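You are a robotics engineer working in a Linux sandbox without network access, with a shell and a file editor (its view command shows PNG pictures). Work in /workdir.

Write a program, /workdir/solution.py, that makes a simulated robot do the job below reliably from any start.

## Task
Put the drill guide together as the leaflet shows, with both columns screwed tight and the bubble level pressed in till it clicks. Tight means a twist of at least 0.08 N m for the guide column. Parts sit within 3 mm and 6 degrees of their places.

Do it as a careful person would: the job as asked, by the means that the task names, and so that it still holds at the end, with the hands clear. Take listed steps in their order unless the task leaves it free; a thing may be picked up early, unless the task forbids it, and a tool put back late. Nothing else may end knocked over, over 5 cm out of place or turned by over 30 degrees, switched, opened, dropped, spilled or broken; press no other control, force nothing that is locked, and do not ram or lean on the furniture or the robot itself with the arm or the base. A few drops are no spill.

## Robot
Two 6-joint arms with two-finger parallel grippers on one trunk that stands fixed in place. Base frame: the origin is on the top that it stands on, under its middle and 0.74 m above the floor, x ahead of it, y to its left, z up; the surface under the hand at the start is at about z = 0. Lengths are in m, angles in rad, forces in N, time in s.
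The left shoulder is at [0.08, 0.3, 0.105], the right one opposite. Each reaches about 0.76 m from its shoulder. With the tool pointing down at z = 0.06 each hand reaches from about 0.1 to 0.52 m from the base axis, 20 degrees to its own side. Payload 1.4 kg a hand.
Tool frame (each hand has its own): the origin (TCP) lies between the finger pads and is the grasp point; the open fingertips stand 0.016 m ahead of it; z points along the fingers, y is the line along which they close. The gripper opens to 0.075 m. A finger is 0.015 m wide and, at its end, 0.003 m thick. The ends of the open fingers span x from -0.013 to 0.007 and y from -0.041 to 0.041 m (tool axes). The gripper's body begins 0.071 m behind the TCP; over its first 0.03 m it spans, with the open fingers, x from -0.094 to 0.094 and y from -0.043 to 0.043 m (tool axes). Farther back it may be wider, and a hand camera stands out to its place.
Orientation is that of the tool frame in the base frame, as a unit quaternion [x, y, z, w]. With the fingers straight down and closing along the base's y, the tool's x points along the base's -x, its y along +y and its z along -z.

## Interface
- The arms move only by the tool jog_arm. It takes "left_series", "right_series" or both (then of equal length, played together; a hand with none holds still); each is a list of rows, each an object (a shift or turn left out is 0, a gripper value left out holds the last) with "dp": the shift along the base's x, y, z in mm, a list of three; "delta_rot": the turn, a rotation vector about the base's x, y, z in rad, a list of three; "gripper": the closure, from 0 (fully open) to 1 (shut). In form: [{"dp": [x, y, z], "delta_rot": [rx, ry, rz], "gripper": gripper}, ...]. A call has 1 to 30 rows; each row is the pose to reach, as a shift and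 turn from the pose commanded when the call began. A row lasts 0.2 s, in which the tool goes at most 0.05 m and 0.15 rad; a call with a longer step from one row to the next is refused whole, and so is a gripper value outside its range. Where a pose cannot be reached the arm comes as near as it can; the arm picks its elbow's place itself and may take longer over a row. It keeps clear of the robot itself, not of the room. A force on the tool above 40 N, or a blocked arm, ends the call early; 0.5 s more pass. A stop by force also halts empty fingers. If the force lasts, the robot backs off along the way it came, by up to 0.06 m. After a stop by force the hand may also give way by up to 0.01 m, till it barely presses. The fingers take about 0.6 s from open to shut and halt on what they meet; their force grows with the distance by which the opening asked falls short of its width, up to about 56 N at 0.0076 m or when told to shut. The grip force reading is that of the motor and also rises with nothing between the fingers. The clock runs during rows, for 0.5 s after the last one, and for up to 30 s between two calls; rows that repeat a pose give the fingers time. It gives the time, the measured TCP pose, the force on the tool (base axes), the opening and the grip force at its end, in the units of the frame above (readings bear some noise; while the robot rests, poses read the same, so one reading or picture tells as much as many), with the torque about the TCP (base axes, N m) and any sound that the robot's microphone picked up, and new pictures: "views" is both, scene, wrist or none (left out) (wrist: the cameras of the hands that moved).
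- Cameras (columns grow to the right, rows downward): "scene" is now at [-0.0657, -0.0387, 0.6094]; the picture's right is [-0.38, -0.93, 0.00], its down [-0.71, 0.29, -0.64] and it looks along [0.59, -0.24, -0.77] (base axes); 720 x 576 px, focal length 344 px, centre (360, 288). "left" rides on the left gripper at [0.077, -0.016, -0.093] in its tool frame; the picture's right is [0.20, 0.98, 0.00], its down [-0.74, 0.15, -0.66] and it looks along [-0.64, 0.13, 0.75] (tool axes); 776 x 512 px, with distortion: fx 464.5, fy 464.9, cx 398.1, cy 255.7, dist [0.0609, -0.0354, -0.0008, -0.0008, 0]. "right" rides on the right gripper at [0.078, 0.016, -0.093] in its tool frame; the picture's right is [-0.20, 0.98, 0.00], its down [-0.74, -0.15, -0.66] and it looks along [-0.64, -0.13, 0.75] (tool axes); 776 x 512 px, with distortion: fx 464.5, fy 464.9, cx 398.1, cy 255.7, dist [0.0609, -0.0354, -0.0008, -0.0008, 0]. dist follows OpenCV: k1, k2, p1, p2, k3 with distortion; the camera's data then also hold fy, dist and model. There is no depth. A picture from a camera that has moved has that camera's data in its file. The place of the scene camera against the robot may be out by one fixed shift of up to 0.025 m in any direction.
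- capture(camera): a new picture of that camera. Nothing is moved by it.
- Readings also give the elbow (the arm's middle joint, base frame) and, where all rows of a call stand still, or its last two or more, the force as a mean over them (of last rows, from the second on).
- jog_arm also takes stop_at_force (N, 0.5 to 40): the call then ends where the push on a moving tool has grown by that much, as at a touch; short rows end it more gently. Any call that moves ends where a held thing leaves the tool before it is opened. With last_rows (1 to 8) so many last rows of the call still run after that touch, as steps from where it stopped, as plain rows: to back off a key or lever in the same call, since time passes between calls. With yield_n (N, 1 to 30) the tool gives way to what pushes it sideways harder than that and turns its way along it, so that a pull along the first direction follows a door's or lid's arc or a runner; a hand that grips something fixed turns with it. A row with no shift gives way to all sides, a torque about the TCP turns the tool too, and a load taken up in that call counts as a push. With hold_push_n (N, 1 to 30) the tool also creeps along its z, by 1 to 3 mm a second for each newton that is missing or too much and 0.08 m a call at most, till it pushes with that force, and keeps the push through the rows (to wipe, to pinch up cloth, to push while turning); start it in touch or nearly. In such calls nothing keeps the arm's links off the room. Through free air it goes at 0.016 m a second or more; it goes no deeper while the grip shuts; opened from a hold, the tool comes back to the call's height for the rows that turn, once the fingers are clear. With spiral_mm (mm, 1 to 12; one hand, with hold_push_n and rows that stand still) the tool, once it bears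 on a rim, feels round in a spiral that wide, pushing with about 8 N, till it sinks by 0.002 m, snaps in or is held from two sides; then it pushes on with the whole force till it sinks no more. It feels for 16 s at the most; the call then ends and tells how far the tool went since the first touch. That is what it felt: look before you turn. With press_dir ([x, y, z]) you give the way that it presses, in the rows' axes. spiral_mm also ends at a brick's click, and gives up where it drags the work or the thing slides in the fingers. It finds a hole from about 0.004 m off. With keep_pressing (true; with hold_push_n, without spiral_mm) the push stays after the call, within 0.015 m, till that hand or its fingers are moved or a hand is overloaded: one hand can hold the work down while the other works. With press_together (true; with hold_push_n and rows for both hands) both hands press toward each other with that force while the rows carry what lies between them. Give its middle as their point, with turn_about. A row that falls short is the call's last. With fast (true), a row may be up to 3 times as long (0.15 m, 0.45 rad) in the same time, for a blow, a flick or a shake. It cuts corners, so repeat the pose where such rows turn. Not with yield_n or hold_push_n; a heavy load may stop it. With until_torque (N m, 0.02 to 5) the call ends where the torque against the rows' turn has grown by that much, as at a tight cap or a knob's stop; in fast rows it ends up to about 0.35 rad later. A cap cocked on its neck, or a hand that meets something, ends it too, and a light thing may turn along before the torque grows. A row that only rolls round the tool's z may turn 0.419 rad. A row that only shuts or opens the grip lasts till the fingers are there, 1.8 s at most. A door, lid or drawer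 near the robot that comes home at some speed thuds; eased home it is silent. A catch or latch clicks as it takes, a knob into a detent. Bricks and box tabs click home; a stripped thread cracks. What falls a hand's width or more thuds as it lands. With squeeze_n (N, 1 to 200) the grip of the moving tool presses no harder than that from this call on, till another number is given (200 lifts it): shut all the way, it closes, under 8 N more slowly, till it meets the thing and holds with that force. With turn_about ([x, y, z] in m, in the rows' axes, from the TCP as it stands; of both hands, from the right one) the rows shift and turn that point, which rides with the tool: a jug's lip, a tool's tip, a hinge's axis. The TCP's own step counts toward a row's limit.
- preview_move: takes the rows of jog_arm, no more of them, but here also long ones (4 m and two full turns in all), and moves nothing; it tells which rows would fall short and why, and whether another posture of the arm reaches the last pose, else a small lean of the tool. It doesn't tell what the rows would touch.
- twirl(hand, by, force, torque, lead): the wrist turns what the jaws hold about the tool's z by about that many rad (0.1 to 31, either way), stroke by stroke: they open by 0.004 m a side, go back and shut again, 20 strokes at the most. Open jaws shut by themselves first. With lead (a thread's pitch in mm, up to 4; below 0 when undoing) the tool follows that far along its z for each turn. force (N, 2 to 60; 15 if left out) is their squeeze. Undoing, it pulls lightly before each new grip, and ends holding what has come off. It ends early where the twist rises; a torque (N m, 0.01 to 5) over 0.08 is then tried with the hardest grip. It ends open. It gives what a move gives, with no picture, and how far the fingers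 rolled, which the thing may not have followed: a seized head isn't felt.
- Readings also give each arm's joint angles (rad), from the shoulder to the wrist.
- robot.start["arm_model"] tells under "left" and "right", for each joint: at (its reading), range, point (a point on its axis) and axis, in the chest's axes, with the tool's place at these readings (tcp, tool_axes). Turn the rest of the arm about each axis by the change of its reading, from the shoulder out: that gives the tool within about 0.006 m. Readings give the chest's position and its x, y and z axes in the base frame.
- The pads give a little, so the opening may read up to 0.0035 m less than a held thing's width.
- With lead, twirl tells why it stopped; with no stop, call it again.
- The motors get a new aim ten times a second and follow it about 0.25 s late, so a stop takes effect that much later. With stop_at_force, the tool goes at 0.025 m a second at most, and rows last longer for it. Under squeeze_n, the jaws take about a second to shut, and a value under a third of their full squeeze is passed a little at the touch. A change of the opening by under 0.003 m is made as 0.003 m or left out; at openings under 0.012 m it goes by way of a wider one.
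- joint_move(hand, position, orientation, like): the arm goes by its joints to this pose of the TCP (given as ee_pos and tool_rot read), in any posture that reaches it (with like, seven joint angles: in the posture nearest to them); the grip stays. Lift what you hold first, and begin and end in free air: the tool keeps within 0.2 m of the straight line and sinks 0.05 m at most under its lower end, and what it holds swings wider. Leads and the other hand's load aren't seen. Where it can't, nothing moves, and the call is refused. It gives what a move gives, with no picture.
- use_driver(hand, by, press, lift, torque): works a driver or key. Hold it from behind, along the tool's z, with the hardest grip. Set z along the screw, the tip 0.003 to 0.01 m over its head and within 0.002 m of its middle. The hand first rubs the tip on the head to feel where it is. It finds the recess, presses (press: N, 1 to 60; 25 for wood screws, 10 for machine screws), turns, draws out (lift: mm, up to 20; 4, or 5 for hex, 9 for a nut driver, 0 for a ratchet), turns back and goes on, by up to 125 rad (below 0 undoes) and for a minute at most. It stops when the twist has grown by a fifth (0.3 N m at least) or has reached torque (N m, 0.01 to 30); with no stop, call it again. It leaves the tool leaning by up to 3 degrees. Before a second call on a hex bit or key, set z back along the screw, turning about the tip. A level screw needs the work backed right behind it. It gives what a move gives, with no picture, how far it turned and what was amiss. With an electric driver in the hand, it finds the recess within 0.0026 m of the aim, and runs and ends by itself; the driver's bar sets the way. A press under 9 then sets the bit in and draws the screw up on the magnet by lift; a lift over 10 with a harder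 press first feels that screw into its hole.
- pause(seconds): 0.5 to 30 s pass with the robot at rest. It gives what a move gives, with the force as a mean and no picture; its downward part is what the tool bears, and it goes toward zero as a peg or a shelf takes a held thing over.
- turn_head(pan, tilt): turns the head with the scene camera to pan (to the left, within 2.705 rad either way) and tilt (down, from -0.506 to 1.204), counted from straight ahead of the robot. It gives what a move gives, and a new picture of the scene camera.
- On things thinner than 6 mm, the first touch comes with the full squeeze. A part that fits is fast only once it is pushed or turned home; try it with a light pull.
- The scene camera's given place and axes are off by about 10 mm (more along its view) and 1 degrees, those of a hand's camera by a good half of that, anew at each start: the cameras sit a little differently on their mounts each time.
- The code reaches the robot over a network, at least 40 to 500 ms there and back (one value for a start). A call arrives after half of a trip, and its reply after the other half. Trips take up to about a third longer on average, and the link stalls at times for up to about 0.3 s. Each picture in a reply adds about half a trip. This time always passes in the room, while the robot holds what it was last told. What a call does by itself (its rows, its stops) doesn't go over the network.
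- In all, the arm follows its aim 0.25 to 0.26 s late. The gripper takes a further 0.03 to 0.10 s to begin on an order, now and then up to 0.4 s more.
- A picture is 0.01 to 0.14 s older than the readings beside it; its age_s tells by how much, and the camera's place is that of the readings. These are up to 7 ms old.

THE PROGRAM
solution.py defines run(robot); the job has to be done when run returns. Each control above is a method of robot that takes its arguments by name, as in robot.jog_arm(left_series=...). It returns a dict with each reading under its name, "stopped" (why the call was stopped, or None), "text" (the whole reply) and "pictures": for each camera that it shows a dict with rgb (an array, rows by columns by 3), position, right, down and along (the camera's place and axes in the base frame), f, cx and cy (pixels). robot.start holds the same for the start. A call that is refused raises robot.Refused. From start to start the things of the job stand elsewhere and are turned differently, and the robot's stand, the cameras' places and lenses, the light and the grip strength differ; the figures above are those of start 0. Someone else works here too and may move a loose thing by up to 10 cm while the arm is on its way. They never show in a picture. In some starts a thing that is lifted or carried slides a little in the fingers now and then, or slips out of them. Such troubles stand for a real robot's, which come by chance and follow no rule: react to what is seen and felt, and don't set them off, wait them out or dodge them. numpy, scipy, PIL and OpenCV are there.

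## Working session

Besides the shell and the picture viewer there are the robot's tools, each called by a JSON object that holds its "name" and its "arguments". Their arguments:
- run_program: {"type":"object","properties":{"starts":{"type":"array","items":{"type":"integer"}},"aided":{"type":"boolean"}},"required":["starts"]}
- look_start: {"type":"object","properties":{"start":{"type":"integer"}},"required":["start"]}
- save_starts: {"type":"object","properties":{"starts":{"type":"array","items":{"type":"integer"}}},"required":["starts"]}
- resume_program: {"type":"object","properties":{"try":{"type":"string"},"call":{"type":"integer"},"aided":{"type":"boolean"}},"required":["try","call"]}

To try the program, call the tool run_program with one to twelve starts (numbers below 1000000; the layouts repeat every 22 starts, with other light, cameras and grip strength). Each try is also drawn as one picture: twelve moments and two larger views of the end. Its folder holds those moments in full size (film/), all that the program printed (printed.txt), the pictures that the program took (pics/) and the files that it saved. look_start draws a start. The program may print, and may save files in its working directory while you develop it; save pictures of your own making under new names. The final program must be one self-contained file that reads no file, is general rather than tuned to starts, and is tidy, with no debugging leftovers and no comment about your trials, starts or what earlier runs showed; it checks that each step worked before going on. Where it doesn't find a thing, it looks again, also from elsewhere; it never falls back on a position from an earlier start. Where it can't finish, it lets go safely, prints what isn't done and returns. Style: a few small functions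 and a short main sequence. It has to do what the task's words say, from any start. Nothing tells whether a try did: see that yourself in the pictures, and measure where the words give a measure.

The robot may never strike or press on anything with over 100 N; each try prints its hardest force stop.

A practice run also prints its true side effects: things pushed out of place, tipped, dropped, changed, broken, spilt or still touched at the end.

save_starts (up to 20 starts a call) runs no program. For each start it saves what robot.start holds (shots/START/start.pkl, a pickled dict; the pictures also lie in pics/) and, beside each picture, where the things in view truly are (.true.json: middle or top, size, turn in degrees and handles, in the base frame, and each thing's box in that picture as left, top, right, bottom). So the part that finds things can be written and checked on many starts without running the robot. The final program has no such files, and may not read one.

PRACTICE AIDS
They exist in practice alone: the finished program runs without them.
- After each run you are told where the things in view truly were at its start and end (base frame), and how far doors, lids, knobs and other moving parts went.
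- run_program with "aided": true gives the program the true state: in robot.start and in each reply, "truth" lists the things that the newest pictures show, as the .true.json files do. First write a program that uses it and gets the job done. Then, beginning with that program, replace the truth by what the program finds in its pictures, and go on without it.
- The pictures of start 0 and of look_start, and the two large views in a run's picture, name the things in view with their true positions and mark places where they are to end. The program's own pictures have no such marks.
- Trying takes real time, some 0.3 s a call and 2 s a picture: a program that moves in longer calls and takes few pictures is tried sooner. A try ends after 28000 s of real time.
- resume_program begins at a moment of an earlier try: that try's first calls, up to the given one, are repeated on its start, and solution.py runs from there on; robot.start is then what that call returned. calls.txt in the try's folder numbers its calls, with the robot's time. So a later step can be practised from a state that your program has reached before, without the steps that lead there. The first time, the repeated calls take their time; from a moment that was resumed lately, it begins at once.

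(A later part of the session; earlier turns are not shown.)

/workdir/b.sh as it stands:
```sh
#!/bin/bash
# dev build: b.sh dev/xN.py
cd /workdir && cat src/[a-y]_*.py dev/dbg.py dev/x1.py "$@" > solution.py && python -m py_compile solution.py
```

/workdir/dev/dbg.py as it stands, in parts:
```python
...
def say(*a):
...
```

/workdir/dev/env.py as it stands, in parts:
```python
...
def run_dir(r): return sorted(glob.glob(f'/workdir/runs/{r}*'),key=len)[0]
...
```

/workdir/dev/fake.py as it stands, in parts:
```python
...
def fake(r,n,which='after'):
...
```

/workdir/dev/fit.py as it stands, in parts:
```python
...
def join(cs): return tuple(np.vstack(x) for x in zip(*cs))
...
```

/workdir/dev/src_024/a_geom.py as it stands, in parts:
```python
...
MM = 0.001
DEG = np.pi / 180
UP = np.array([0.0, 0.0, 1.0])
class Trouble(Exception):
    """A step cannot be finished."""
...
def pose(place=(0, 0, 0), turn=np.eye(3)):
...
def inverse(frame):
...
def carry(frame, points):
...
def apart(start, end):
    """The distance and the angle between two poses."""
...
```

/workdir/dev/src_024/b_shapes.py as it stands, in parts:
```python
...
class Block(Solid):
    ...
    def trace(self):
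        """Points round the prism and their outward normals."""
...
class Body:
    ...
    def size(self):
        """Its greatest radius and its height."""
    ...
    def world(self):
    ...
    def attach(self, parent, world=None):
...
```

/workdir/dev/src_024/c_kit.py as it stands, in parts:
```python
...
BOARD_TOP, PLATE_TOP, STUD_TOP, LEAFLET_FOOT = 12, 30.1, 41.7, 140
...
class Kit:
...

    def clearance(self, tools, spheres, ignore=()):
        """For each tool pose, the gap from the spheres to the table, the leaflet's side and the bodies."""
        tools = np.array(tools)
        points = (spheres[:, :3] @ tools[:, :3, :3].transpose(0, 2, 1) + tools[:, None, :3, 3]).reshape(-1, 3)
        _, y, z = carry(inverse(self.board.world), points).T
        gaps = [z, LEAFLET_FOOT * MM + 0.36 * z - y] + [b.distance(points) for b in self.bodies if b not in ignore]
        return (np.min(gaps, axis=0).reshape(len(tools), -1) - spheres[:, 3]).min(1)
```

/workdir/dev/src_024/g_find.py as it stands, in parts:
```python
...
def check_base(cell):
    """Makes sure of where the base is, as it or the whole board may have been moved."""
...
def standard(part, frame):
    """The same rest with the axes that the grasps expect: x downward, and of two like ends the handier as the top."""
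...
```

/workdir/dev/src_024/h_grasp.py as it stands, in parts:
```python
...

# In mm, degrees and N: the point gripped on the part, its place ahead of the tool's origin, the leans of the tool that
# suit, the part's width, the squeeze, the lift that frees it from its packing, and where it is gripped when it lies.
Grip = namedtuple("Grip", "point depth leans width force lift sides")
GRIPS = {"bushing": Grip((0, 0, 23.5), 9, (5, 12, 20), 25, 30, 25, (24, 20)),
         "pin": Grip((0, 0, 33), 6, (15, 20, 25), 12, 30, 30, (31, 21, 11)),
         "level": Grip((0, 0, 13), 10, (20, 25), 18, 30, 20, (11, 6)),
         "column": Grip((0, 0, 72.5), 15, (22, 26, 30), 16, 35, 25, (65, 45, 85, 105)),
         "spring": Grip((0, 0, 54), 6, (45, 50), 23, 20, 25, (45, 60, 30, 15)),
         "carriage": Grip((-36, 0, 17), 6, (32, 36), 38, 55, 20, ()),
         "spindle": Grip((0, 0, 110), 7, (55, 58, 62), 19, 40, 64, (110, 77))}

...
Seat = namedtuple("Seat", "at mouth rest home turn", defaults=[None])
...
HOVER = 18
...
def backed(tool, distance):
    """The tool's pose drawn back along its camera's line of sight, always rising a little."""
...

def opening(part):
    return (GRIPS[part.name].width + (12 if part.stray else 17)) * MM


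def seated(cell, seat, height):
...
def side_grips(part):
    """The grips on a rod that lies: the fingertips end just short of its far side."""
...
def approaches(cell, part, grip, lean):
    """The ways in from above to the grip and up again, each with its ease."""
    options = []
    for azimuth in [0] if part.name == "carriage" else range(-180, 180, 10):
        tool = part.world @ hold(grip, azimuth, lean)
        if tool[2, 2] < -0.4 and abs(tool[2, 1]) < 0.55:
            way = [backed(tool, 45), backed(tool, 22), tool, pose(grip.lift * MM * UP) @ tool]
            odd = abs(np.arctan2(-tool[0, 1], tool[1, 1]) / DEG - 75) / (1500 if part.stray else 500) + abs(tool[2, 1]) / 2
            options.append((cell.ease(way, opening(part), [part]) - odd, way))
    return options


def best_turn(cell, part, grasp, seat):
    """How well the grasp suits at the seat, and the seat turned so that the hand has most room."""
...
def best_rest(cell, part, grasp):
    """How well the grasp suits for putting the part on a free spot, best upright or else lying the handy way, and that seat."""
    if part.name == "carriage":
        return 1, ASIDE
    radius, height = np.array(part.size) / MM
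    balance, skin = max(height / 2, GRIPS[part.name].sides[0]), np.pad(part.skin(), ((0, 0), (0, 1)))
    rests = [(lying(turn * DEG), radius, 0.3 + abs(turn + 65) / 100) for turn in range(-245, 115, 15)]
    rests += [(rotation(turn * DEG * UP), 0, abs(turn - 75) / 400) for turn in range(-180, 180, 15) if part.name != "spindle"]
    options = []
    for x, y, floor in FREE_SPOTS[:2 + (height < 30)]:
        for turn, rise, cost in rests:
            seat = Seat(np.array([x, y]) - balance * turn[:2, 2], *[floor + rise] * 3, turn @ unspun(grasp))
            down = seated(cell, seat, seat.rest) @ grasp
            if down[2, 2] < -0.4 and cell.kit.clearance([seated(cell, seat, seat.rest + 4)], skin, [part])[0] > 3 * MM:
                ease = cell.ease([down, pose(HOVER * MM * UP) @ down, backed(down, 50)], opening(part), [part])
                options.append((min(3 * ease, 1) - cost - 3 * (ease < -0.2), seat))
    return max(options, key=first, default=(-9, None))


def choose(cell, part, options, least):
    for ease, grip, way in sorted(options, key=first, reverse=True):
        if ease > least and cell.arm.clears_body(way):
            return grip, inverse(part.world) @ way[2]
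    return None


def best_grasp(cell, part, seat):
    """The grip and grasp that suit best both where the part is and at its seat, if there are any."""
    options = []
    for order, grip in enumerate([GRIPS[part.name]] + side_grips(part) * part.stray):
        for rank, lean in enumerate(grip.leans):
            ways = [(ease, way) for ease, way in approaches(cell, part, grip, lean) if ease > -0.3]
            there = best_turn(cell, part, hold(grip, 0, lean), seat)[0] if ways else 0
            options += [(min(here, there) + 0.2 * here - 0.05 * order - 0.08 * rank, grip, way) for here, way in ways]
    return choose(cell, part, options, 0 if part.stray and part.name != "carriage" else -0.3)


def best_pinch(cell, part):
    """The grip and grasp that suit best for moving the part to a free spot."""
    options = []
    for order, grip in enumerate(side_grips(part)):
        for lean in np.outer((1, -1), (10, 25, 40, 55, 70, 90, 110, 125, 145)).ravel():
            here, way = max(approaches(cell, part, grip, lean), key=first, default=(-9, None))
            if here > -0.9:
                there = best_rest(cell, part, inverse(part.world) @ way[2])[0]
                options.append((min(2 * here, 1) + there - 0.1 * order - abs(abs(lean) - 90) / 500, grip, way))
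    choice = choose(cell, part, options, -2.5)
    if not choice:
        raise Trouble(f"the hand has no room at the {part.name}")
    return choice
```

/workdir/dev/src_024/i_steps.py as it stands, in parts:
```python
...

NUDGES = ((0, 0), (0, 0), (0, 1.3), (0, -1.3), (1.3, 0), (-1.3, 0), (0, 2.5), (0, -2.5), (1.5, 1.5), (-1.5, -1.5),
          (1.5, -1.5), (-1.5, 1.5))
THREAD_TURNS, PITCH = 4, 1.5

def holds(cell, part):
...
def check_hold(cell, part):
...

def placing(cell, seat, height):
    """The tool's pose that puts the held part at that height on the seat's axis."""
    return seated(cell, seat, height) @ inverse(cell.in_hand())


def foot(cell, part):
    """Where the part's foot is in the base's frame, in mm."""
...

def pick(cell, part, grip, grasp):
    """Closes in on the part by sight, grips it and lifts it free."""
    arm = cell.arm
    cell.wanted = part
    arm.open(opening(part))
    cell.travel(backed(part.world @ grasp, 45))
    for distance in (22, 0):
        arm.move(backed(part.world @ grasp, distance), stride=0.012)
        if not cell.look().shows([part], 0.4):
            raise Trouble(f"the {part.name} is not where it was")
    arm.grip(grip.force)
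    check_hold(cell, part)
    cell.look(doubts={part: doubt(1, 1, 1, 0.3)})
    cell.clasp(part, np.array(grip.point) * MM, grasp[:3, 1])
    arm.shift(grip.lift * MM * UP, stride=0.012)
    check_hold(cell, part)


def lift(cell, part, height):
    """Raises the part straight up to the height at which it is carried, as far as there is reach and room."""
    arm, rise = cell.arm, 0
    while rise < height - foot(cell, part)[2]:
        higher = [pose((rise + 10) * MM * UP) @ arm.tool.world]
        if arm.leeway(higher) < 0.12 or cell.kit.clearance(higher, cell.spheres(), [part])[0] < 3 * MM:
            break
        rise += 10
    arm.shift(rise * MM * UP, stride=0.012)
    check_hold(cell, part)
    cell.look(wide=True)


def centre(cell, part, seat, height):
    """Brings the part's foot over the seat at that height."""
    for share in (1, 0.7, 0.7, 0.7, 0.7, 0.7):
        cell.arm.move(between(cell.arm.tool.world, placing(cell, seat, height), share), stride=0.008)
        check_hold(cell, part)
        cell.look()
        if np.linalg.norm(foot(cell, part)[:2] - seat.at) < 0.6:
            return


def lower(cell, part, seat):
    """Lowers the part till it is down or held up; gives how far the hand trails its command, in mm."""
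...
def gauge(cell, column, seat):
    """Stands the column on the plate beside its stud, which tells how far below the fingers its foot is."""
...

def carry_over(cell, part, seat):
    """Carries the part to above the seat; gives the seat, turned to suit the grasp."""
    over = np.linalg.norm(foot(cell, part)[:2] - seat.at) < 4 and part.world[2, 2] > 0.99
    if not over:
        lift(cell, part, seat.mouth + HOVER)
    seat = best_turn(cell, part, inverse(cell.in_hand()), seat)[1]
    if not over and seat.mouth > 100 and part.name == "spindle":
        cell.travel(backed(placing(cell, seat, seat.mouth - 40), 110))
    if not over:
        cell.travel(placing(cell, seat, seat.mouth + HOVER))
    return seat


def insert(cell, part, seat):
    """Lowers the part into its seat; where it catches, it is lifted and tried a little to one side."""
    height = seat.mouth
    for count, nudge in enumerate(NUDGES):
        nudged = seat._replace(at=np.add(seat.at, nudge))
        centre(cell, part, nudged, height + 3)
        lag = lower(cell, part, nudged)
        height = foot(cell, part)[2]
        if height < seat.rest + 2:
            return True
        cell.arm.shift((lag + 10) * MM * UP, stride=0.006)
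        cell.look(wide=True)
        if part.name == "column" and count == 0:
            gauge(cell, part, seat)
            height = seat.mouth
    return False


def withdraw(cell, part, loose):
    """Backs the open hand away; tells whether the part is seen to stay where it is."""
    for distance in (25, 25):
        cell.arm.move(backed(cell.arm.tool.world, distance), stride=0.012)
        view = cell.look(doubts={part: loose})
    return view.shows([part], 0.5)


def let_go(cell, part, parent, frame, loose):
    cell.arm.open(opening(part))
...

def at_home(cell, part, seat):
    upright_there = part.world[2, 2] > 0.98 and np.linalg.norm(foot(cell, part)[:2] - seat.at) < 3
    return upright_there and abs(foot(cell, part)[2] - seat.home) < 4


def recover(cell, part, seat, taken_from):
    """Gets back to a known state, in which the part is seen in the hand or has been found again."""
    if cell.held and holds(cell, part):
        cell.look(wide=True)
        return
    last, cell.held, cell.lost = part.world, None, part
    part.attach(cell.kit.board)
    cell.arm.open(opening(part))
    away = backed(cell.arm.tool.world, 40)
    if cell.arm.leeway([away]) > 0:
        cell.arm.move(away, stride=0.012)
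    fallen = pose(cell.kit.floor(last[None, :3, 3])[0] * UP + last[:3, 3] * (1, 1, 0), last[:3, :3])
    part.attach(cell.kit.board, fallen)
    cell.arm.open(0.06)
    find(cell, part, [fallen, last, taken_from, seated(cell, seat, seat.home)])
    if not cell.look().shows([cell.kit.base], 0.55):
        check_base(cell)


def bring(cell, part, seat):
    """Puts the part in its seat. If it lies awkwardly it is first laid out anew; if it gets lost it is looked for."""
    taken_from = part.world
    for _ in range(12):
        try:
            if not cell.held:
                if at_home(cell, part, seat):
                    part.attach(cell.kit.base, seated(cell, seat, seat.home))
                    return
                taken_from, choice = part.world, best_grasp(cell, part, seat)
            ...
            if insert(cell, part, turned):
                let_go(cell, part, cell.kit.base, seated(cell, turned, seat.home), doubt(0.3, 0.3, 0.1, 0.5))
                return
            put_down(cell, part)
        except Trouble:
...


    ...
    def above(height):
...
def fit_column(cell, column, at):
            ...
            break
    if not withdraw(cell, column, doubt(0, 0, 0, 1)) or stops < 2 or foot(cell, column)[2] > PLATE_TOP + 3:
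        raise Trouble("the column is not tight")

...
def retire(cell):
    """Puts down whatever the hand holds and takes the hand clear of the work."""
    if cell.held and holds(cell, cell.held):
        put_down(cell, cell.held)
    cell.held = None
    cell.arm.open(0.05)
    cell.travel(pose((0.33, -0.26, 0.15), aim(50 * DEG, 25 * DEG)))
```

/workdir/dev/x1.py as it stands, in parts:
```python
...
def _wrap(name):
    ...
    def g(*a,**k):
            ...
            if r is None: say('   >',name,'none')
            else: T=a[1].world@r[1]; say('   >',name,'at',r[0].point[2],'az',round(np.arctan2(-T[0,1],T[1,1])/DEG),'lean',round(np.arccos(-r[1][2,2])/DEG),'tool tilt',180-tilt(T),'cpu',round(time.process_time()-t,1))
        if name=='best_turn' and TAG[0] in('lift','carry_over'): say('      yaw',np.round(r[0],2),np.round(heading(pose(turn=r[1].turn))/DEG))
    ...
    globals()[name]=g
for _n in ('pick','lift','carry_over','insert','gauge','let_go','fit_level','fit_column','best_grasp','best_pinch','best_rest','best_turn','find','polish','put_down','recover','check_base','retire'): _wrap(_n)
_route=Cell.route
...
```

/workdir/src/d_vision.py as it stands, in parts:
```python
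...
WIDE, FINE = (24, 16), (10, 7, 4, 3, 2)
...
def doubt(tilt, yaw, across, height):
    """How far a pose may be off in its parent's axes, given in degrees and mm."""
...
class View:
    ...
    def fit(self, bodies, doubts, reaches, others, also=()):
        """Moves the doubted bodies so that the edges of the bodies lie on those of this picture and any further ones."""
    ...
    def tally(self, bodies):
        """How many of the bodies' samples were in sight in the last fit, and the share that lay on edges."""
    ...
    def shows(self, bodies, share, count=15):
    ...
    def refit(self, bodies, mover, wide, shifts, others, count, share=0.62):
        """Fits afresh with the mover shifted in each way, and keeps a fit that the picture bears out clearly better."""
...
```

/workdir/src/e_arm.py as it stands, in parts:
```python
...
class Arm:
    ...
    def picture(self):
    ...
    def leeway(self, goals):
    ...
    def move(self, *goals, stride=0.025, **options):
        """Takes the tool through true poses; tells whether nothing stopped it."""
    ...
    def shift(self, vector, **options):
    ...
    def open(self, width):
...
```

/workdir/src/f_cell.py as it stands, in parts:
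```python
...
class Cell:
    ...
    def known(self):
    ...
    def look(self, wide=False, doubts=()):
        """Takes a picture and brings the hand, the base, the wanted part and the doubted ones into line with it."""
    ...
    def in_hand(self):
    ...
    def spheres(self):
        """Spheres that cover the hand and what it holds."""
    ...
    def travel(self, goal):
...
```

```bash
cd /workdir; python - <<'E'
def sub(f,a,b):
    s=open(f).read(); assert s.count(a)==1,(f,a,s.count(a)); open(f,'w').write(s.replace(a,b))
H='src/h_grasp.py'
sub(H,'''# In mm, degrees and N: the point gripped on the part, its place ahead of the tool's origin, the leans of the tool that
# suit, the part's width, the squeeze, the lift that frees it from its packing, and where it is gripped when it lies.
Grip = namedtuple("Grip", "point depth leans width force lift sides")
''','''# In mm, degrees and N: the point gripped on the part, its place ahead of the tool's origin, the leans of the tool that
# suit, the part's width, the squeeze, the lift that frees it from its packing, where it is gripped when it lies, and
# the best azimuth of the tool.
Grip = namedtuple("Grip", "point depth leans width force lift sides azimuth", defaults=[75])
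''')
sub(H,'Grip((0, 0, 110), 7, (55, 58, 62), 19, 40, 64, (110, 77))','Grip((0, 0, 110), 7, (62, 58, 55), 18, 40, 64, (110, 77), 30)')
sub(H,'''def opening(part):''','''def raised(tool, distance):
    return pose(distance * MM * UP) @ tool


def opening(part):''')
sub(H,'''    """The ways in from above to the grip and up again, each with its ease."""
    options = []
''','''    """The ways in to the grip and up again, each with its ease; a stray part is come at from straight above."""
    options, back = [], raised if part.stray else backed
''')
sub(H,'''            way = [backed(tool, 45), backed(tool, 22), tool, pose(grip.lift * MM * UP) @ tool]
            odd = abs(np.arctan2(-tool[0, 1], tool[1, 1]) / DEG - 75) / (1500 if part.stray else 500) + abs(tool[2, 1]) / 2
''','''            way = [back(tool, 45), back(tool, 22), tool, raised(tool, grip.lift)]
            turn = np.arctan2(-tool[0, 1], tool[1, 1]) / DEG
            odd = abs(turn - grip.azimuth) / (1500 if part.stray else 500) + abs(tool[2, 1]) / 2
''')
sub(H,'cell.ease([down, pose(HOVER * MM * UP) @ down, backed(down, 50)], opening(part), [part])','cell.ease([raised(down, HOVER), down, backed(down, 25), backed(down, 50)], opening(part), [part])')
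sub(H,'''            return grip, inverse(part.world) @ way[2]
''','''            return grip, inverse(part.world) @ way[:3]
''')
sub(H,'''    """The grip and grasp that suit best both where the part is and at its seat, if there are any."""
    options = []
    for order, grip in enumerate([GRIPS[part.name]] + side_grips(part) * part.stray):''','''    """The grip and way in that suit best both where the part is and at its seat, if there are any."""
    options, long = [], part.size[1] > 50 * MM
    for order, grip in enumerate([GRIPS[part.name]] + side_grips(part) * int(part.stray and long)):''')
sub(H,'"""The grip and grasp that suit best for moving','"""The grip and way in that suit best for moving')
sub(H,'''def choose(cell, part, options, least):
''','''def choose(cell, part, options, least):
    """The easiest option that the robot can take: its grip, and its way in as poses in the part's frame."""
''')

S='src/i_steps.py'
sub(S,'''NUDGES = ((0, 0), (0, 0), (0, 1.3), (0, -1.3), (1.3, 0), (-1.3, 0), (0, 2.5), (0, -2.5), (1.5, 1.5), (-1.5, -1.5),
          (1.5, -1.5), (-1.5, 1.5))
''','''NUDGES = ((0, 0), (0, 0), (0, 1.3), (0, -1.3), (1.3, 0), (-1.3, 0), (0, 2.5), (0, -2.5))
''')
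sub(S,'''def pick(cell, part, grip, grasp):''','''def pick(cell, part, grip, way):''')
sub(S,'''    cell.travel(backed(part.world @ grasp, 45))
    for distance in (22, 0):
        arm.move(backed(part.world @ grasp, distance), stride=0.012)
        if not cell.look().shows([part], 0.4):
            raise Trouble(f"the {part.name} is not where it was")
''','''    view = cell.travel(part.world @ way[0])
    for step in (*way[1:], None):
        if not view.shows([part], 0.25 if part.stray else 0.4):
            raise Trouble(f"the {part.name} is not where it was")
        if step is not None:
            arm.move(part.world @ step, stride=0.012, stop_at_force=20)
            if apart(arm.tool.world, part.world @ step)[0] > 5 * MM:
                raise Trouble(f"the hand was held up on its way to the {part.name}")
            view = cell.look()
''')
sub(S,'''grasp[:3, 1])
''','''way[-1][:3, 1])
''')
s=open(S).read(); a=s.index('def lift('); b=s.index('def centre(')
s=s[:a]+'''def lift(cell, part, height):
    """Raises the part straight up till it is free, and on to that height as far as there is reach and room."""
    arm, rise = cell.arm, 0
    while cell.kit.tangled(part, raised(part.world, rise - 3)):
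        rise += 5
    while rise < height - foot(cell, part)[2]:
        higher = [raised(arm.tool.world, rise + 10)]
        if arm.leeway(higher) < 0.12 or cell.kit.clearance(higher, cell.spheres(), [part])[0] < 3 * MM:
            break
        rise += 10
    if not arm.shift(rise * MM * UP, stride=0.012):
        raise Trouble(f"the {part.name} did not come up")
    check_hold(cell, part)
    cell.look(wide=True)


'''+s[b:]
a=s.index('def carry_over('); b=s.index('def at_home(')
s=s[:a]+'''def carry_over(cell, part, seat):
    """Carries the part to above the seat; gives the seat, turned to suit the grasp."""
    hover = seat.mouth + HOVER + 10 * (part.name == "column")
    if np.linalg.norm(foot(cell, part)[:2] - seat.at) < 4 and part.world[2, 2] > 0.99:
        return best_turn(cell, part, inverse(cell.in_hand()), seat)[1]
    lift(cell, part, hover)
    seat = best_turn(cell, part, inverse(cell.in_hand()), seat)[1]
    if part.name == "spindle" and seat.mouth > 100:
        before = [backed(placing(cell, seat, seat.mouth - 40), distance) for distance in (110, 90, 70, 50)]
        cell.travel(max(before, key=lambda tool: min(cell.arm.leeway([tool]), 0.1)))
    view = cell.travel(placing(cell, seat, hover))
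    if view.tally([cell.kit.base])[0] > 40 and not view.shows([cell.kit.base], 0.4):
        check_base(cell)
        cell.travel(placing(cell, seat, hover))
    return seat


def insert(cell, part, seat):
    """Lowers the part into its seat; where it catches, it is lifted and tried a little to one side."""
    height, entered = seat.mouth, 0
    for count, nudge in enumerate(NUDGES):
        nudged = seat._replace(at=np.add(seat.at, nudge))
        centre(cell, part, nudged, height + 3)
        lag = lower(cell, part, nudged)
        height = foot(cell, part)[2]
        entered += height < seat.mouth - 8
        if height < seat.rest + 2 or entered > 2:
            return True
        cell.arm.shift((lag + (10 if entered else HOVER)) * MM * UP, stride=0.006)
        cell.look(wide=not entered)
        if part.name == "column" and count == 0:
            gauge(cell, part, seat)
        height = height if entered else max(seat.mouth, min(height, foot(cell, part)[2] - HOVER))
    return False


def withdraw(cell, part, loose):
    """Backs the open hand away and looks at the part."""
    for distance in (25, 25):
        cell.arm.move(backed(cell.arm.tool.world, distance), stride=0.012)
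        view = cell.look(doubts={part: loose})
    return view


def let_go(cell, part, parent, frame, loose):
    cell.arm.open(opening(part))
    part.attach(parent, frame)
    cell.held = None
    return withdraw(cell, part, loose)


def leave_seated(cell, part, seat):
    """Lets go of the part and makes sure that it is seen to be at home."""
    view = let_go(cell, part, cell.kit.base, seated(cell, seat, seat.home), doubt(0.3, 0.3, 0.1, 0.5))
    if not view.shows([part], 0.8):
        higher = np.outer(np.arange(4, seat.mouth - seat.home + 4, 4), MM * UP)
        view.refit([part], part, doubt(1, 0.3, 0.3, 2), higher, cell.known(), 20)
    if not (view.shows([part], 0.55 if part.name in ("spring", "carriage", "spindle") else 0.8) and at_home(cell, part, seat)):
        raise Trouble(f"the {part.name} is not in its place")


def put_down(cell, part):
    """Puts the held part on a free spot."""
    ease, seat = best_rest(cell, part, inverse(cell.in_hand()))
    if ease < -7:
        raise Trouble(f"there is no room to put the {part.name} down")
    seat = carry_over(cell, part, seat)
    centre(cell, part, seat, seat.rest + 6)
    lower(cell, part, seat)
    part.stray = True
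    if not let_go(cell, part, cell.kit.board, standard(part, part.world), doubt(3, 2, 2, 1)).shows([part], 0.5):
        raise Trouble(f"the {part.name} is not where it was put")


'''+s[b:]
open(S,'w').write(s)
sub(S,'''    away = backed(cell.arm.tool.world, 40)
    if cell.arm.leeway([away]) > 0:
        cell.arm.move(away, stride=0.012)
''','''    ways = [[back(cell.arm.tool.world, distance) for distance in (15, 40)] for back in (backed, raised)]
    ease, way = max(((cell.ease(way, opening(part), [part]), way) for way in ways), key=first)
    if ease > -1:
        cell.arm.move(way[-1], stride=0.012)
''')
sub(S,'let_go(cell, part, cell.kit.base, seated(cell, turned, seat.home), doubt(0.3, 0.3, 0.1, 0.5))\n                return','leave_seated(cell, part, turned)\n                return')
sub(S,'''    if not withdraw(cell, column, doubt(0, 0, 0, 1)) or stops < 2 or foot(cell, column)[2] > PLATE_TOP + 3:''','''    view = withdraw(cell, column, doubt(0, 0, 0, 1))
    if stops < 2 or not view.shows([column], 0.5) or foot(cell, column)[2] > PLATE_TOP + 3:''')
sub(S,'''    if cell.held and holds(cell, cell.held):
        put_down(cell, cell.held)
    cell.held = None
''','''    if cell.held and holds(cell, cell.held):
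        try:
            put_down(cell, cell.held)
        except Trouble:
            if cell.held:
                lower(cell, cell.held, Seat(foot(cell, cell.held)[:2], 0, 0, 0, cell.held.world[:3, :3]))
    cell.held = None
''')
sub('src/c_kit.py','''    def clearance(self''','''    def tangled(self, part, frame):
        """Whether the part, in that pose, would reach into another body or another body into it."""
        skin, into = carry(frame, part.skin()), part.world @ inverse(frame)
        return any(min(body.distance(skin).min(), part.distance(carry(into @ body.world, body.skin())).min()) < -MM
                   for body in self.bodies if body is not part)

    def clearance(self''')
E
cat > /tmp/a2.py <<'E'
exec(open('/workdir/dev/fake.py').read())
import re
# tangle heights at seats and at packing
for r in ('024_start7',):
    L=open(run_dir(r)+'/trace.txt').read()
    for n in (3,int(re.findall(r'pic(\d+) ',L)[-1])):
        c,e=fake(r,n)
        for p in c.kit.bodies[2:]:
            rise=0
            while c.kit.tangled(p,raised(p.world,rise-3)) and rise<400: rise+=5
            print(p.name,round(foot(c,p)[2]),rise,end=' | ')
        print()
E
python /tmp/a2.py
```

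```text
bushing 0 10 | pin 0 20 | pin 0 20 | level 0 0 | column 0 20 | column 0 20 | spring 0 20 | spring 0 20 | carriage 0 0 | stand 0 135 | spindle 4 65 | 
bushing 15 150 | pin 16 20 | pin 16 20 | level 24 10 | column 30 100 | column 30 100 | spring 30 155 | spring 30 155 | carriage 100 85 | stand 0 0 | spindle 33 95 | 
```

```bash
cd /workdir; python - <<'E'
def sub(f,a,b):
    s=open(f).read(); assert s.count(a)==1,(f,a,s.count(a)); open(f,'w').write(s.replace(a,b))
S='src/i_steps.py'
s=open(S).read(); a=s.index('    arm = cell.arm\n    cell.wanted'); b=s.index('    arm.grip(grip.force)\n    check_hold(cell, part)\n    cell.look(doubts')
s=s[:a]+'''    arm, share = cell.arm, 0.25 if part.stray else 0.4
    cell.wanted = part
    arm.open(opening(part))
    check_sight(cell.travel(part.world @ way[0]), part, share)
    for step in way[1:]:
        arm.move(part.world @ step, stride=0.012, stop_at_force=25)
        if apart(arm.tool.world, part.world @ step)[0] > 5 * MM:
            raise Trouble(f"the hand was held up on its way to the {part.name}")
        check_sight(cell.look(), part, share)
'''+s[b:]
open(S,'w').write(s)
sub(S,'''def placing(''','''def check_sight(view, part, share):
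    if not view.shows([part], share):
        raise Trouble(f"the {part.name} is not where it should be")


def placing(''')
sub(S,'''    if not (view.shows([part], 0.55 if part.name in ("spring", "carriage", "spindle") else 0.8) and at_home(cell, part, seat)):
        raise Trouble(f"the {part.name} is not in its place")
''','''    check_sight(view, part, 0.55 if part.name in ("spring", "carriage", "spindle") else 0.8)
    if not at_home(cell, part, seat):
        raise Trouble(f"the {part.name} is not all the way down")
''')
sub(S,'''    if not let_go(cell, part, cell.kit.board, standard(part, part.world), doubt(3, 2, 2, 1)).shows([part], 0.5):
        raise Trouble(f"the {part.name} is not where it was put")
''','''    check_sight(let_go(cell, part, cell.kit.board, standard(part, part.world), doubt(3, 2, 2, 1)), part, 0.5)
''')
sub(S,'raised(part.world, rise - 3)','raised(part.world, rise - 6)')
sub('src/c_kit.py','''        return any(min(body.distance(skin).min(), part.distance(carry(into @ body.world, body.skin())).min()) < -MM
                   for body in self.bodies if body is not part)
''','''        gaps = [np.r_[body.distance(skin), part.distance(carry(into @ body.world, body.skin()))].min()
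                for body in self.bodies if body is not part]
        return min(gaps) < -2.5 * MM
''')
E
python /tmp/a2.py
python - <<'E'
import glob,re,collections,numpy as np
first=collections.defaultdict(list); base=[]
for d in sorted(glob.glob('/workdir/runs/02[34]*')):
    L=open(d+'/trace.txt').read().split('\n')
    for i,l in enumerate(L):
        if l.startswith('== pick'):
            nm=l.split()[2][:4]; pics=[x for x in L[i+1:i+25] if x.startswith('  pic') and ' pick ' in x][:3]
            first[nm].append([max([(int(a),float(b)) for a,b in re.findall(nm+r'(\d+)/([\d.]+)',p)]+[(0,0)],key=lambda x:x[0]*x[1]) for p in pics])
        if l.startswith('  pic'):
            m=re.search(r'base(\d+)/([\d.]+)',l)
            if m and int(m[1])>40 and float(m[2])<0.6: base.append((d[14:],l.split()[0],l.split()[1],m[0]))
for k,v in first.items():
    a=np.array([x for x in v if len(x)==3]); print(k,len(a),'count min',a[:,:,0].min(0),'share min',np.sort(a[:,:,1],0)[:2].T.tolist())
print(base)
E
```

```text
bushing 0 5 | pin 0 15 | pin 0 15 | level 0 0 | column 0 15 | column 0 15 | spring 0 15 | spring 0 15 | carriage 0 0 | stand 0 135 | spindle 4 60 | 
bushing 15 130 | pin 16 15 | pin 16 15 | level 24 10 | column 30 95 | column 30 95 | spring 30 155 | spring 30 155 | carriage 100 85 | stand 0 0 | spindle 33 95 | 
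bush 17 count min [49. 54. 52.] share min [[0.42, 0.72], [0.41, 0.72], [0.36, 0.46]]
pin 28 count min [31. 54. 54.] share min [[0.77, 0.81], [0.75, 0.76], [0.56, 0.58]]
leve 12 count min [60. 60. 60.] share min [[0.71, 0.72], [0.79, 0.83], [0.67, 0.74]]
carr 21 count min [172. 172. 166.] share min [[0.86, 0.86], [0.78, 0.79], [0.75, 0.78]]
colu 21 count min [162. 145. 140.] share min [[0.9, 0.91], [0.88, 0.88], [0.87, 0.88]]
spri 18 count min [102. 102.  96.] share min [[0.7, 0.72], [0.79, 0.81], [0.83, 0.86]]
spin 10 count min [ 99. 100. 100.] share min [[0.76, 0.78], [0.69, 0.77], [0.7, 0.73]]
[('023_start19', 'pic6', 'pick', 'base82/0.59'), ('023_start19', 'pic152', 'pick', 'base162/0.59'), ('023_start19', 'pic153', 'pick', 'base120/0.59'), ('023_start19', 'pic154', 'pick', 'base122/0.59'), ('024_start1', 'pic145', 'insert', 'base138/0.40'), ('024_start1', 'pic173', 'pick', 'base115/0.56'), ('024_start1', 'pic450', 'find', 'base151/0.12'), ('024_start1', 'pic451', 'find', 'base77/0.04'), ('024_start1', 'pic452', 'find', 'base146/0.14'), ('024_start1', 'pic453', 'find', 'base45/0.11'), ('024_start1', 'pic454', 'find', 'base73/0.03'), ('024_start1', 'pic455', 'find', 'base105/0.08'), ('024_start1', 'pic456', 'find', 'base141/0.13'), ('024_start1', 'pic457', 'find', 'base102/0.00'), ('024_start1', 'pic458', 'find', 'base108/0.12'), ('024_start1', 'pic460', 'find', 'base136/0.16'), ('024_start1', 'pic461', 'find', 'base89/0.09'), ('024_start1', 'pic462', 'find', 'base103/0.13'), ('024_start1', 'pic463', 'find', 'base56/0.18'), ('024_start1', 'pic466', 'find', 'base114/0.03'), ('024_start1', 'pic469', 'find', 'base93/0.00'), ('024_start1', 'pic470', 'find', 'base173/0.03'), ('024_start1', 'pic473', 'find', 'base157/0.05'), ('024_start1', 'pic482', 'check_base', 'base155/0.05'),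 ('024_start1', 'pic484', 'check_base', 'base146/0.14'), ('024_start1', 'pic486', 'check_base', 'base208/0.38'), ('024_start1', 'pic488', 'retire', 'base122/0.09'), ('024_start15', 'pic44', 'pick', 'base64/0.44'), ('024_start2', 'pic122', 'pick', 'base47/0.36'), ('024_start20', 'pic168', 'insert', 'base136/0.57'), ('024_start20', 'pic277', 'pick', 'base132/0.58'), ('024_start20', 'pic278', 'pick', 'base140/0.59')]
```

```bash
cd /workdir; cat > /tmp/a3.py <<'E'
exec(open('/workdir/dev/fake.py').read())
import re
HOME={'bushing':(15,30.1),'pin':(16,30.1),'level':(25.5,30.1),'column':(36,41.7),'spring':(30.1,180),'carriage':(100,180),'spindle':(33,124)}
for d in sorted(glob.glob('/workdir/runs/024*')):
    r=os.path.basename(d); L=open(d+'/trace.txt').read().split('\n'); out=[]
    for i,l in enumerate(L):
        if l.startswith('== let_go'):
            nm=l.split()[2]; pics=[x for x in L[i+1:i+12] if x.startswith('  pic') and 'let_go' in x]
            if len(pics)<2: continue
            n=int(pics[1].split()[0][3:]); c,e=fake(r,n)
            part=min(c.kit.parts[nm],key=lambda p:np.linalg.norm(p.middle-c.arm.tool.world[:3,3]))
            if part.parent is not c.kit.base or np.linalg.norm(foot(c,part)[:2])>60: continue
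            v=c.arm.picture(); v.fit([part],{part:doubt(.01,.01,.01,.01)},FINE,c.known()); s0=v.tally([part]); z0=foot(c,part)[2]
            home,mouth=HOME[nm]
            if not v.shows([part],0.8):
                t=time.time(); ch=v.refit([part],part,doubt(1,.3,.3,2),np.outer(np.arange(4,mouth-home+4,4),MM*UP),c.known(),20)
                out.append(f"{nm} {n} {s0[0]:.0f}/{s0[1]:.2f} dz{z0-home:.1f}"+(f" -> {v.tally([part])[1]:.2f} dz{foot(c,part)[2]-home:.1f}" if ch else '')+f" ({time.time()-t:.0f}s)")
    print(r,' | '.join(out))
E
python /tmp/a3.py
```

```text
024_start1 carriage 325 135/0.78 dz0.7 (1s)
024_start11 spindle 224 56/0.73 dz0.3 (1s)
024_start13 level 51 70/0.73 dz0.0 (0s) | spring 155 93/0.71 dz0.2 (2s) | carriage 197 131/0.75 dz0.4 (1s) | spindle 228 81/0.78 dz0.3 (2s)
024_start15 spring 309 92/0.74 dz-0.2 (2s) | spring 330 92/0.76 dz-0.1 (1s) | carriage 348 131/0.78 dz0.4 (1s)
024_start16 spring 163 92/0.77 dz0.3 (2s) | spindle 217 53/0.70 dz0.4 (1s)
024_start2 pin 149 53/0.66 dz-0.0 -> 0.86 dz3.1 (0s)
024_start20 level 195 70/0.79 dz0.1 (0s) | spring 315 92/0.75 dz0.1 (2s)
024_start7 spring 192 93/0.77 dz-0.1 (2s) | spindle 251 68/0.72 dz0.1 (2s)
```

```bash
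cd /workdir; grep -n -A3 "pic14[89] " runs/024_start2/trace.txt | cut -c1-220; python - <<'E'
def sub(f,a,b):
    s=open(f).read(); assert s.count(a)==1,(f,a,s.count(a)); open(f,'w').write(s.replace(a,b))
S='src/i_steps.py'
sub(S,'0.55 if part.name in ("spring", "carriage", "spindle") else 0.8','0.8 if part.name in ("bushing", "pin", "column") else 0.55')
sub(S,'''    upright_there = part.world[2, 2] > 0.98 and np.linalg.norm(foot(cell, part)[:2] - seat.at) < 3
    return upright_there and abs(foot(cell, part)[2] - seat.home) < 4
''','''    return part.world[2, 2] > np.cos(5 * DEG) and np.abs(foot(cell, part) - (*seat.at, seat.home)).max() < 2.5
''')
s=open('dev/x2.py').read()
D='dev/dbg.py'
sub(D,"else: T=a[1].world@r[1]; say('   >',name,'at',r[0].point[2],'az',round(np.arctan2(-T[0,1],T[1,1])/DEG),'lean',round(np.arccos(-r[1][2,2])/DEG)","else: T=a[1].world@r[1][2]; say('   >',name,'at',r[0].point[2],'az',round(np.arctan2(-T[0,1],T[1,1])/DEG),'lean',round(np.arccos(-r[1][2][2,2])/DEG)")
sub(D,"'gauge','let_go',","'gauge','let_go','leave_seated',")
E
./b.sh dev/x2.py
```

```text
526:  pic148 let_go tcp[ 367.9 -102.1   91.6] off[-1.2  2.   0.3] fix[-0.8  0.3 -0.1] boar29/0.97 base174/0.91 bush72/0.99 pin25/0.88 pin55/0.47 stan81/0.96 spin75/0.84
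527-      pin [-23.9  36.   16. ] r[  0.2   0.4 -10.4] ence pin [378. -81.  58.] y-12.0 t20 | ence pin [429. -75.  49.] y-150.0 t0
528-  [328] t338 n4 dp[ -8.2 -21.2   9.8] dr[ 0.1 -0.1 -0. ]  -> [ 361.1 -126.1  100.7] F[ 0.6 -0.1  0. ] M[-0.07  0.    0.02] w28.8 gf0.1
529:  pic149 let_go tcp[ 359.  -123.2  101.3] off[-2.1  2.9  0.6] fix[0.3 0.7 0.4] boar35/1.00 base240/0.90 bush72/1.00 pin54/0.65 carr41/0.93 stan116/0.97 spin103/0.51
530-      pin [-23.9  36.   16. ] r[  0.2   0.5 -10.4] ence pin [378. -81.  58.] y-12.0 t20 | ence pin [429. -75.  49.] y-150.0 t0
531-#### step bubble level
532-== fit_level levelTraceback (most recent call last):
  File "<stdin>", line 11, in <module>
  File "<stdin>", line 2, in sub
AssertionError: ('dev/dbg.py', "else: T=a[1].world@r[1]; say('   >',name,'at',r[0].point[2],'az',round(np.arctan2(-T[0,1],T[1,1])/DEG),'lean',round(np.arccos(-r[1][2,2])/DEG)", 0)
```

```bash
cd /workdir; grep -n "_wrap" dev/*.py | cut -c1-80; python - <<'E'
def sub(f,a,b):
    s=open(f).read(); assert s.count(a)==1,(f,a,s.count(a)); open(f,'w').write(s.replace(a,b))
S='src/i_steps.py'
sub(S,'''    if not view.shows([part], 0.8):
        higher''','''    plain = part.name in ("bushing", "pin", "column")
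    if not plain and not view.shows([part], 0.8):
        higher''')
sub(S,'0.8 if part.name in ("bushing", "pin", "column") else 0.55','0.8 if plain else 0.55')
D='dev/x1.py'
sub(D,"else: T=a[1].world@r[1]; say('   >',name,'at',r[0].point[2],'az',round(np.arctan2(-T[0,1],T[1,1])/DEG),'lean',round(np.arccos(-r[1][2,2])/DEG)","else: T=a[1].world@r[1][2]; say('   >',name,'at',r[0].point[2],'az',round(np.arctan2(-T[0,1],T[1,1])/DEG),'lean',round(np.arccos(-r[1][2][2,2])/DEG)")
sub(D,"'gauge','let_go',","'gauge','let_go','leave_seated',")
E
./b.sh dev/x2.py; cat > /tmp/a4.py <<'E'
exec(open('/workdir/dev/fake.py').read())
import re
for r in ('024_start1','024_start7','024_start13'):
    L=open(run_dir(r)+'/trace.txt').read()
    t=L[:L.index('#### step spindle')]; n=int(re.findall(r'pic(\d+) ',t)[-1])
    c,e=fake(r,n); sp=c.kit.parts['spindle'][0]; t=time.time()
    g,w=best_grasp(c,sp,Seat((0,0),124,33,33)); print(r,round(np.arctan2(w[2][1,2],w[2][0,2])/DEG),round(np.arccos(-w[2][2,2])/DEG),time.time()-t)
E
python /tmp/a4.py
```

```text
dev/r7.py:2:exec(open('/workdir/dev/x1.py').read().split('def _wrap')[0])
dev/x1.py:22:def _wrap(name):
dev/x1.py:40:for _n in ('pick','lift','carry_over','insert','gauge','let_go','fi
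024_start1 50 62 3.1430602073669434
024_start7 50 62 2.512155055999756
024_start13 50 62 2.4006097316741943
```

```bash
cd /workdir; python - <<'E'
def sub(f,a,b):
    s=open(f).read(); assert s.count(a)==1,(f,a,s.count(a)); open(f,'w').write(s.replace(a,b))
H='src/h_grasp.py'
sub(H,'''# the best azimuth of the tool.
Grip = namedtuple("Grip", "point depth leans width force lift sides azimuth", defaults=[75])''','''# the azimuths from which the fingers meet its flats.
ALL_ROUND = range(-180, 180, 10)
Grip = namedtuple("Grip", "point depth leans width force lift sides azimuths", defaults=[ALL_ROUND])''')
sub(H,'38, 55, 20, ()),','38, 55, 20, (), (0,)),')
sub(H,'(110, 77), 30)','(110, 77), (40,))')
sub(H,'for azimuth in [0] if part.name == "carriage" else range(-180, 180, 10):','for azimuth in ALL_ROUND if part.stray and part.name != "carriage" else grip.azimuths:')
sub(H,'abs(turn - grip.azimuth)','abs(turn - 75)')
E
python /tmp/a4.py; ./b.sh dev/x2.py
```

```text
024_start1 40 62 0.6868693828582764
024_start7 40 62 0.6962494850158691
024_start13 40 62 0.7758886814117432
```

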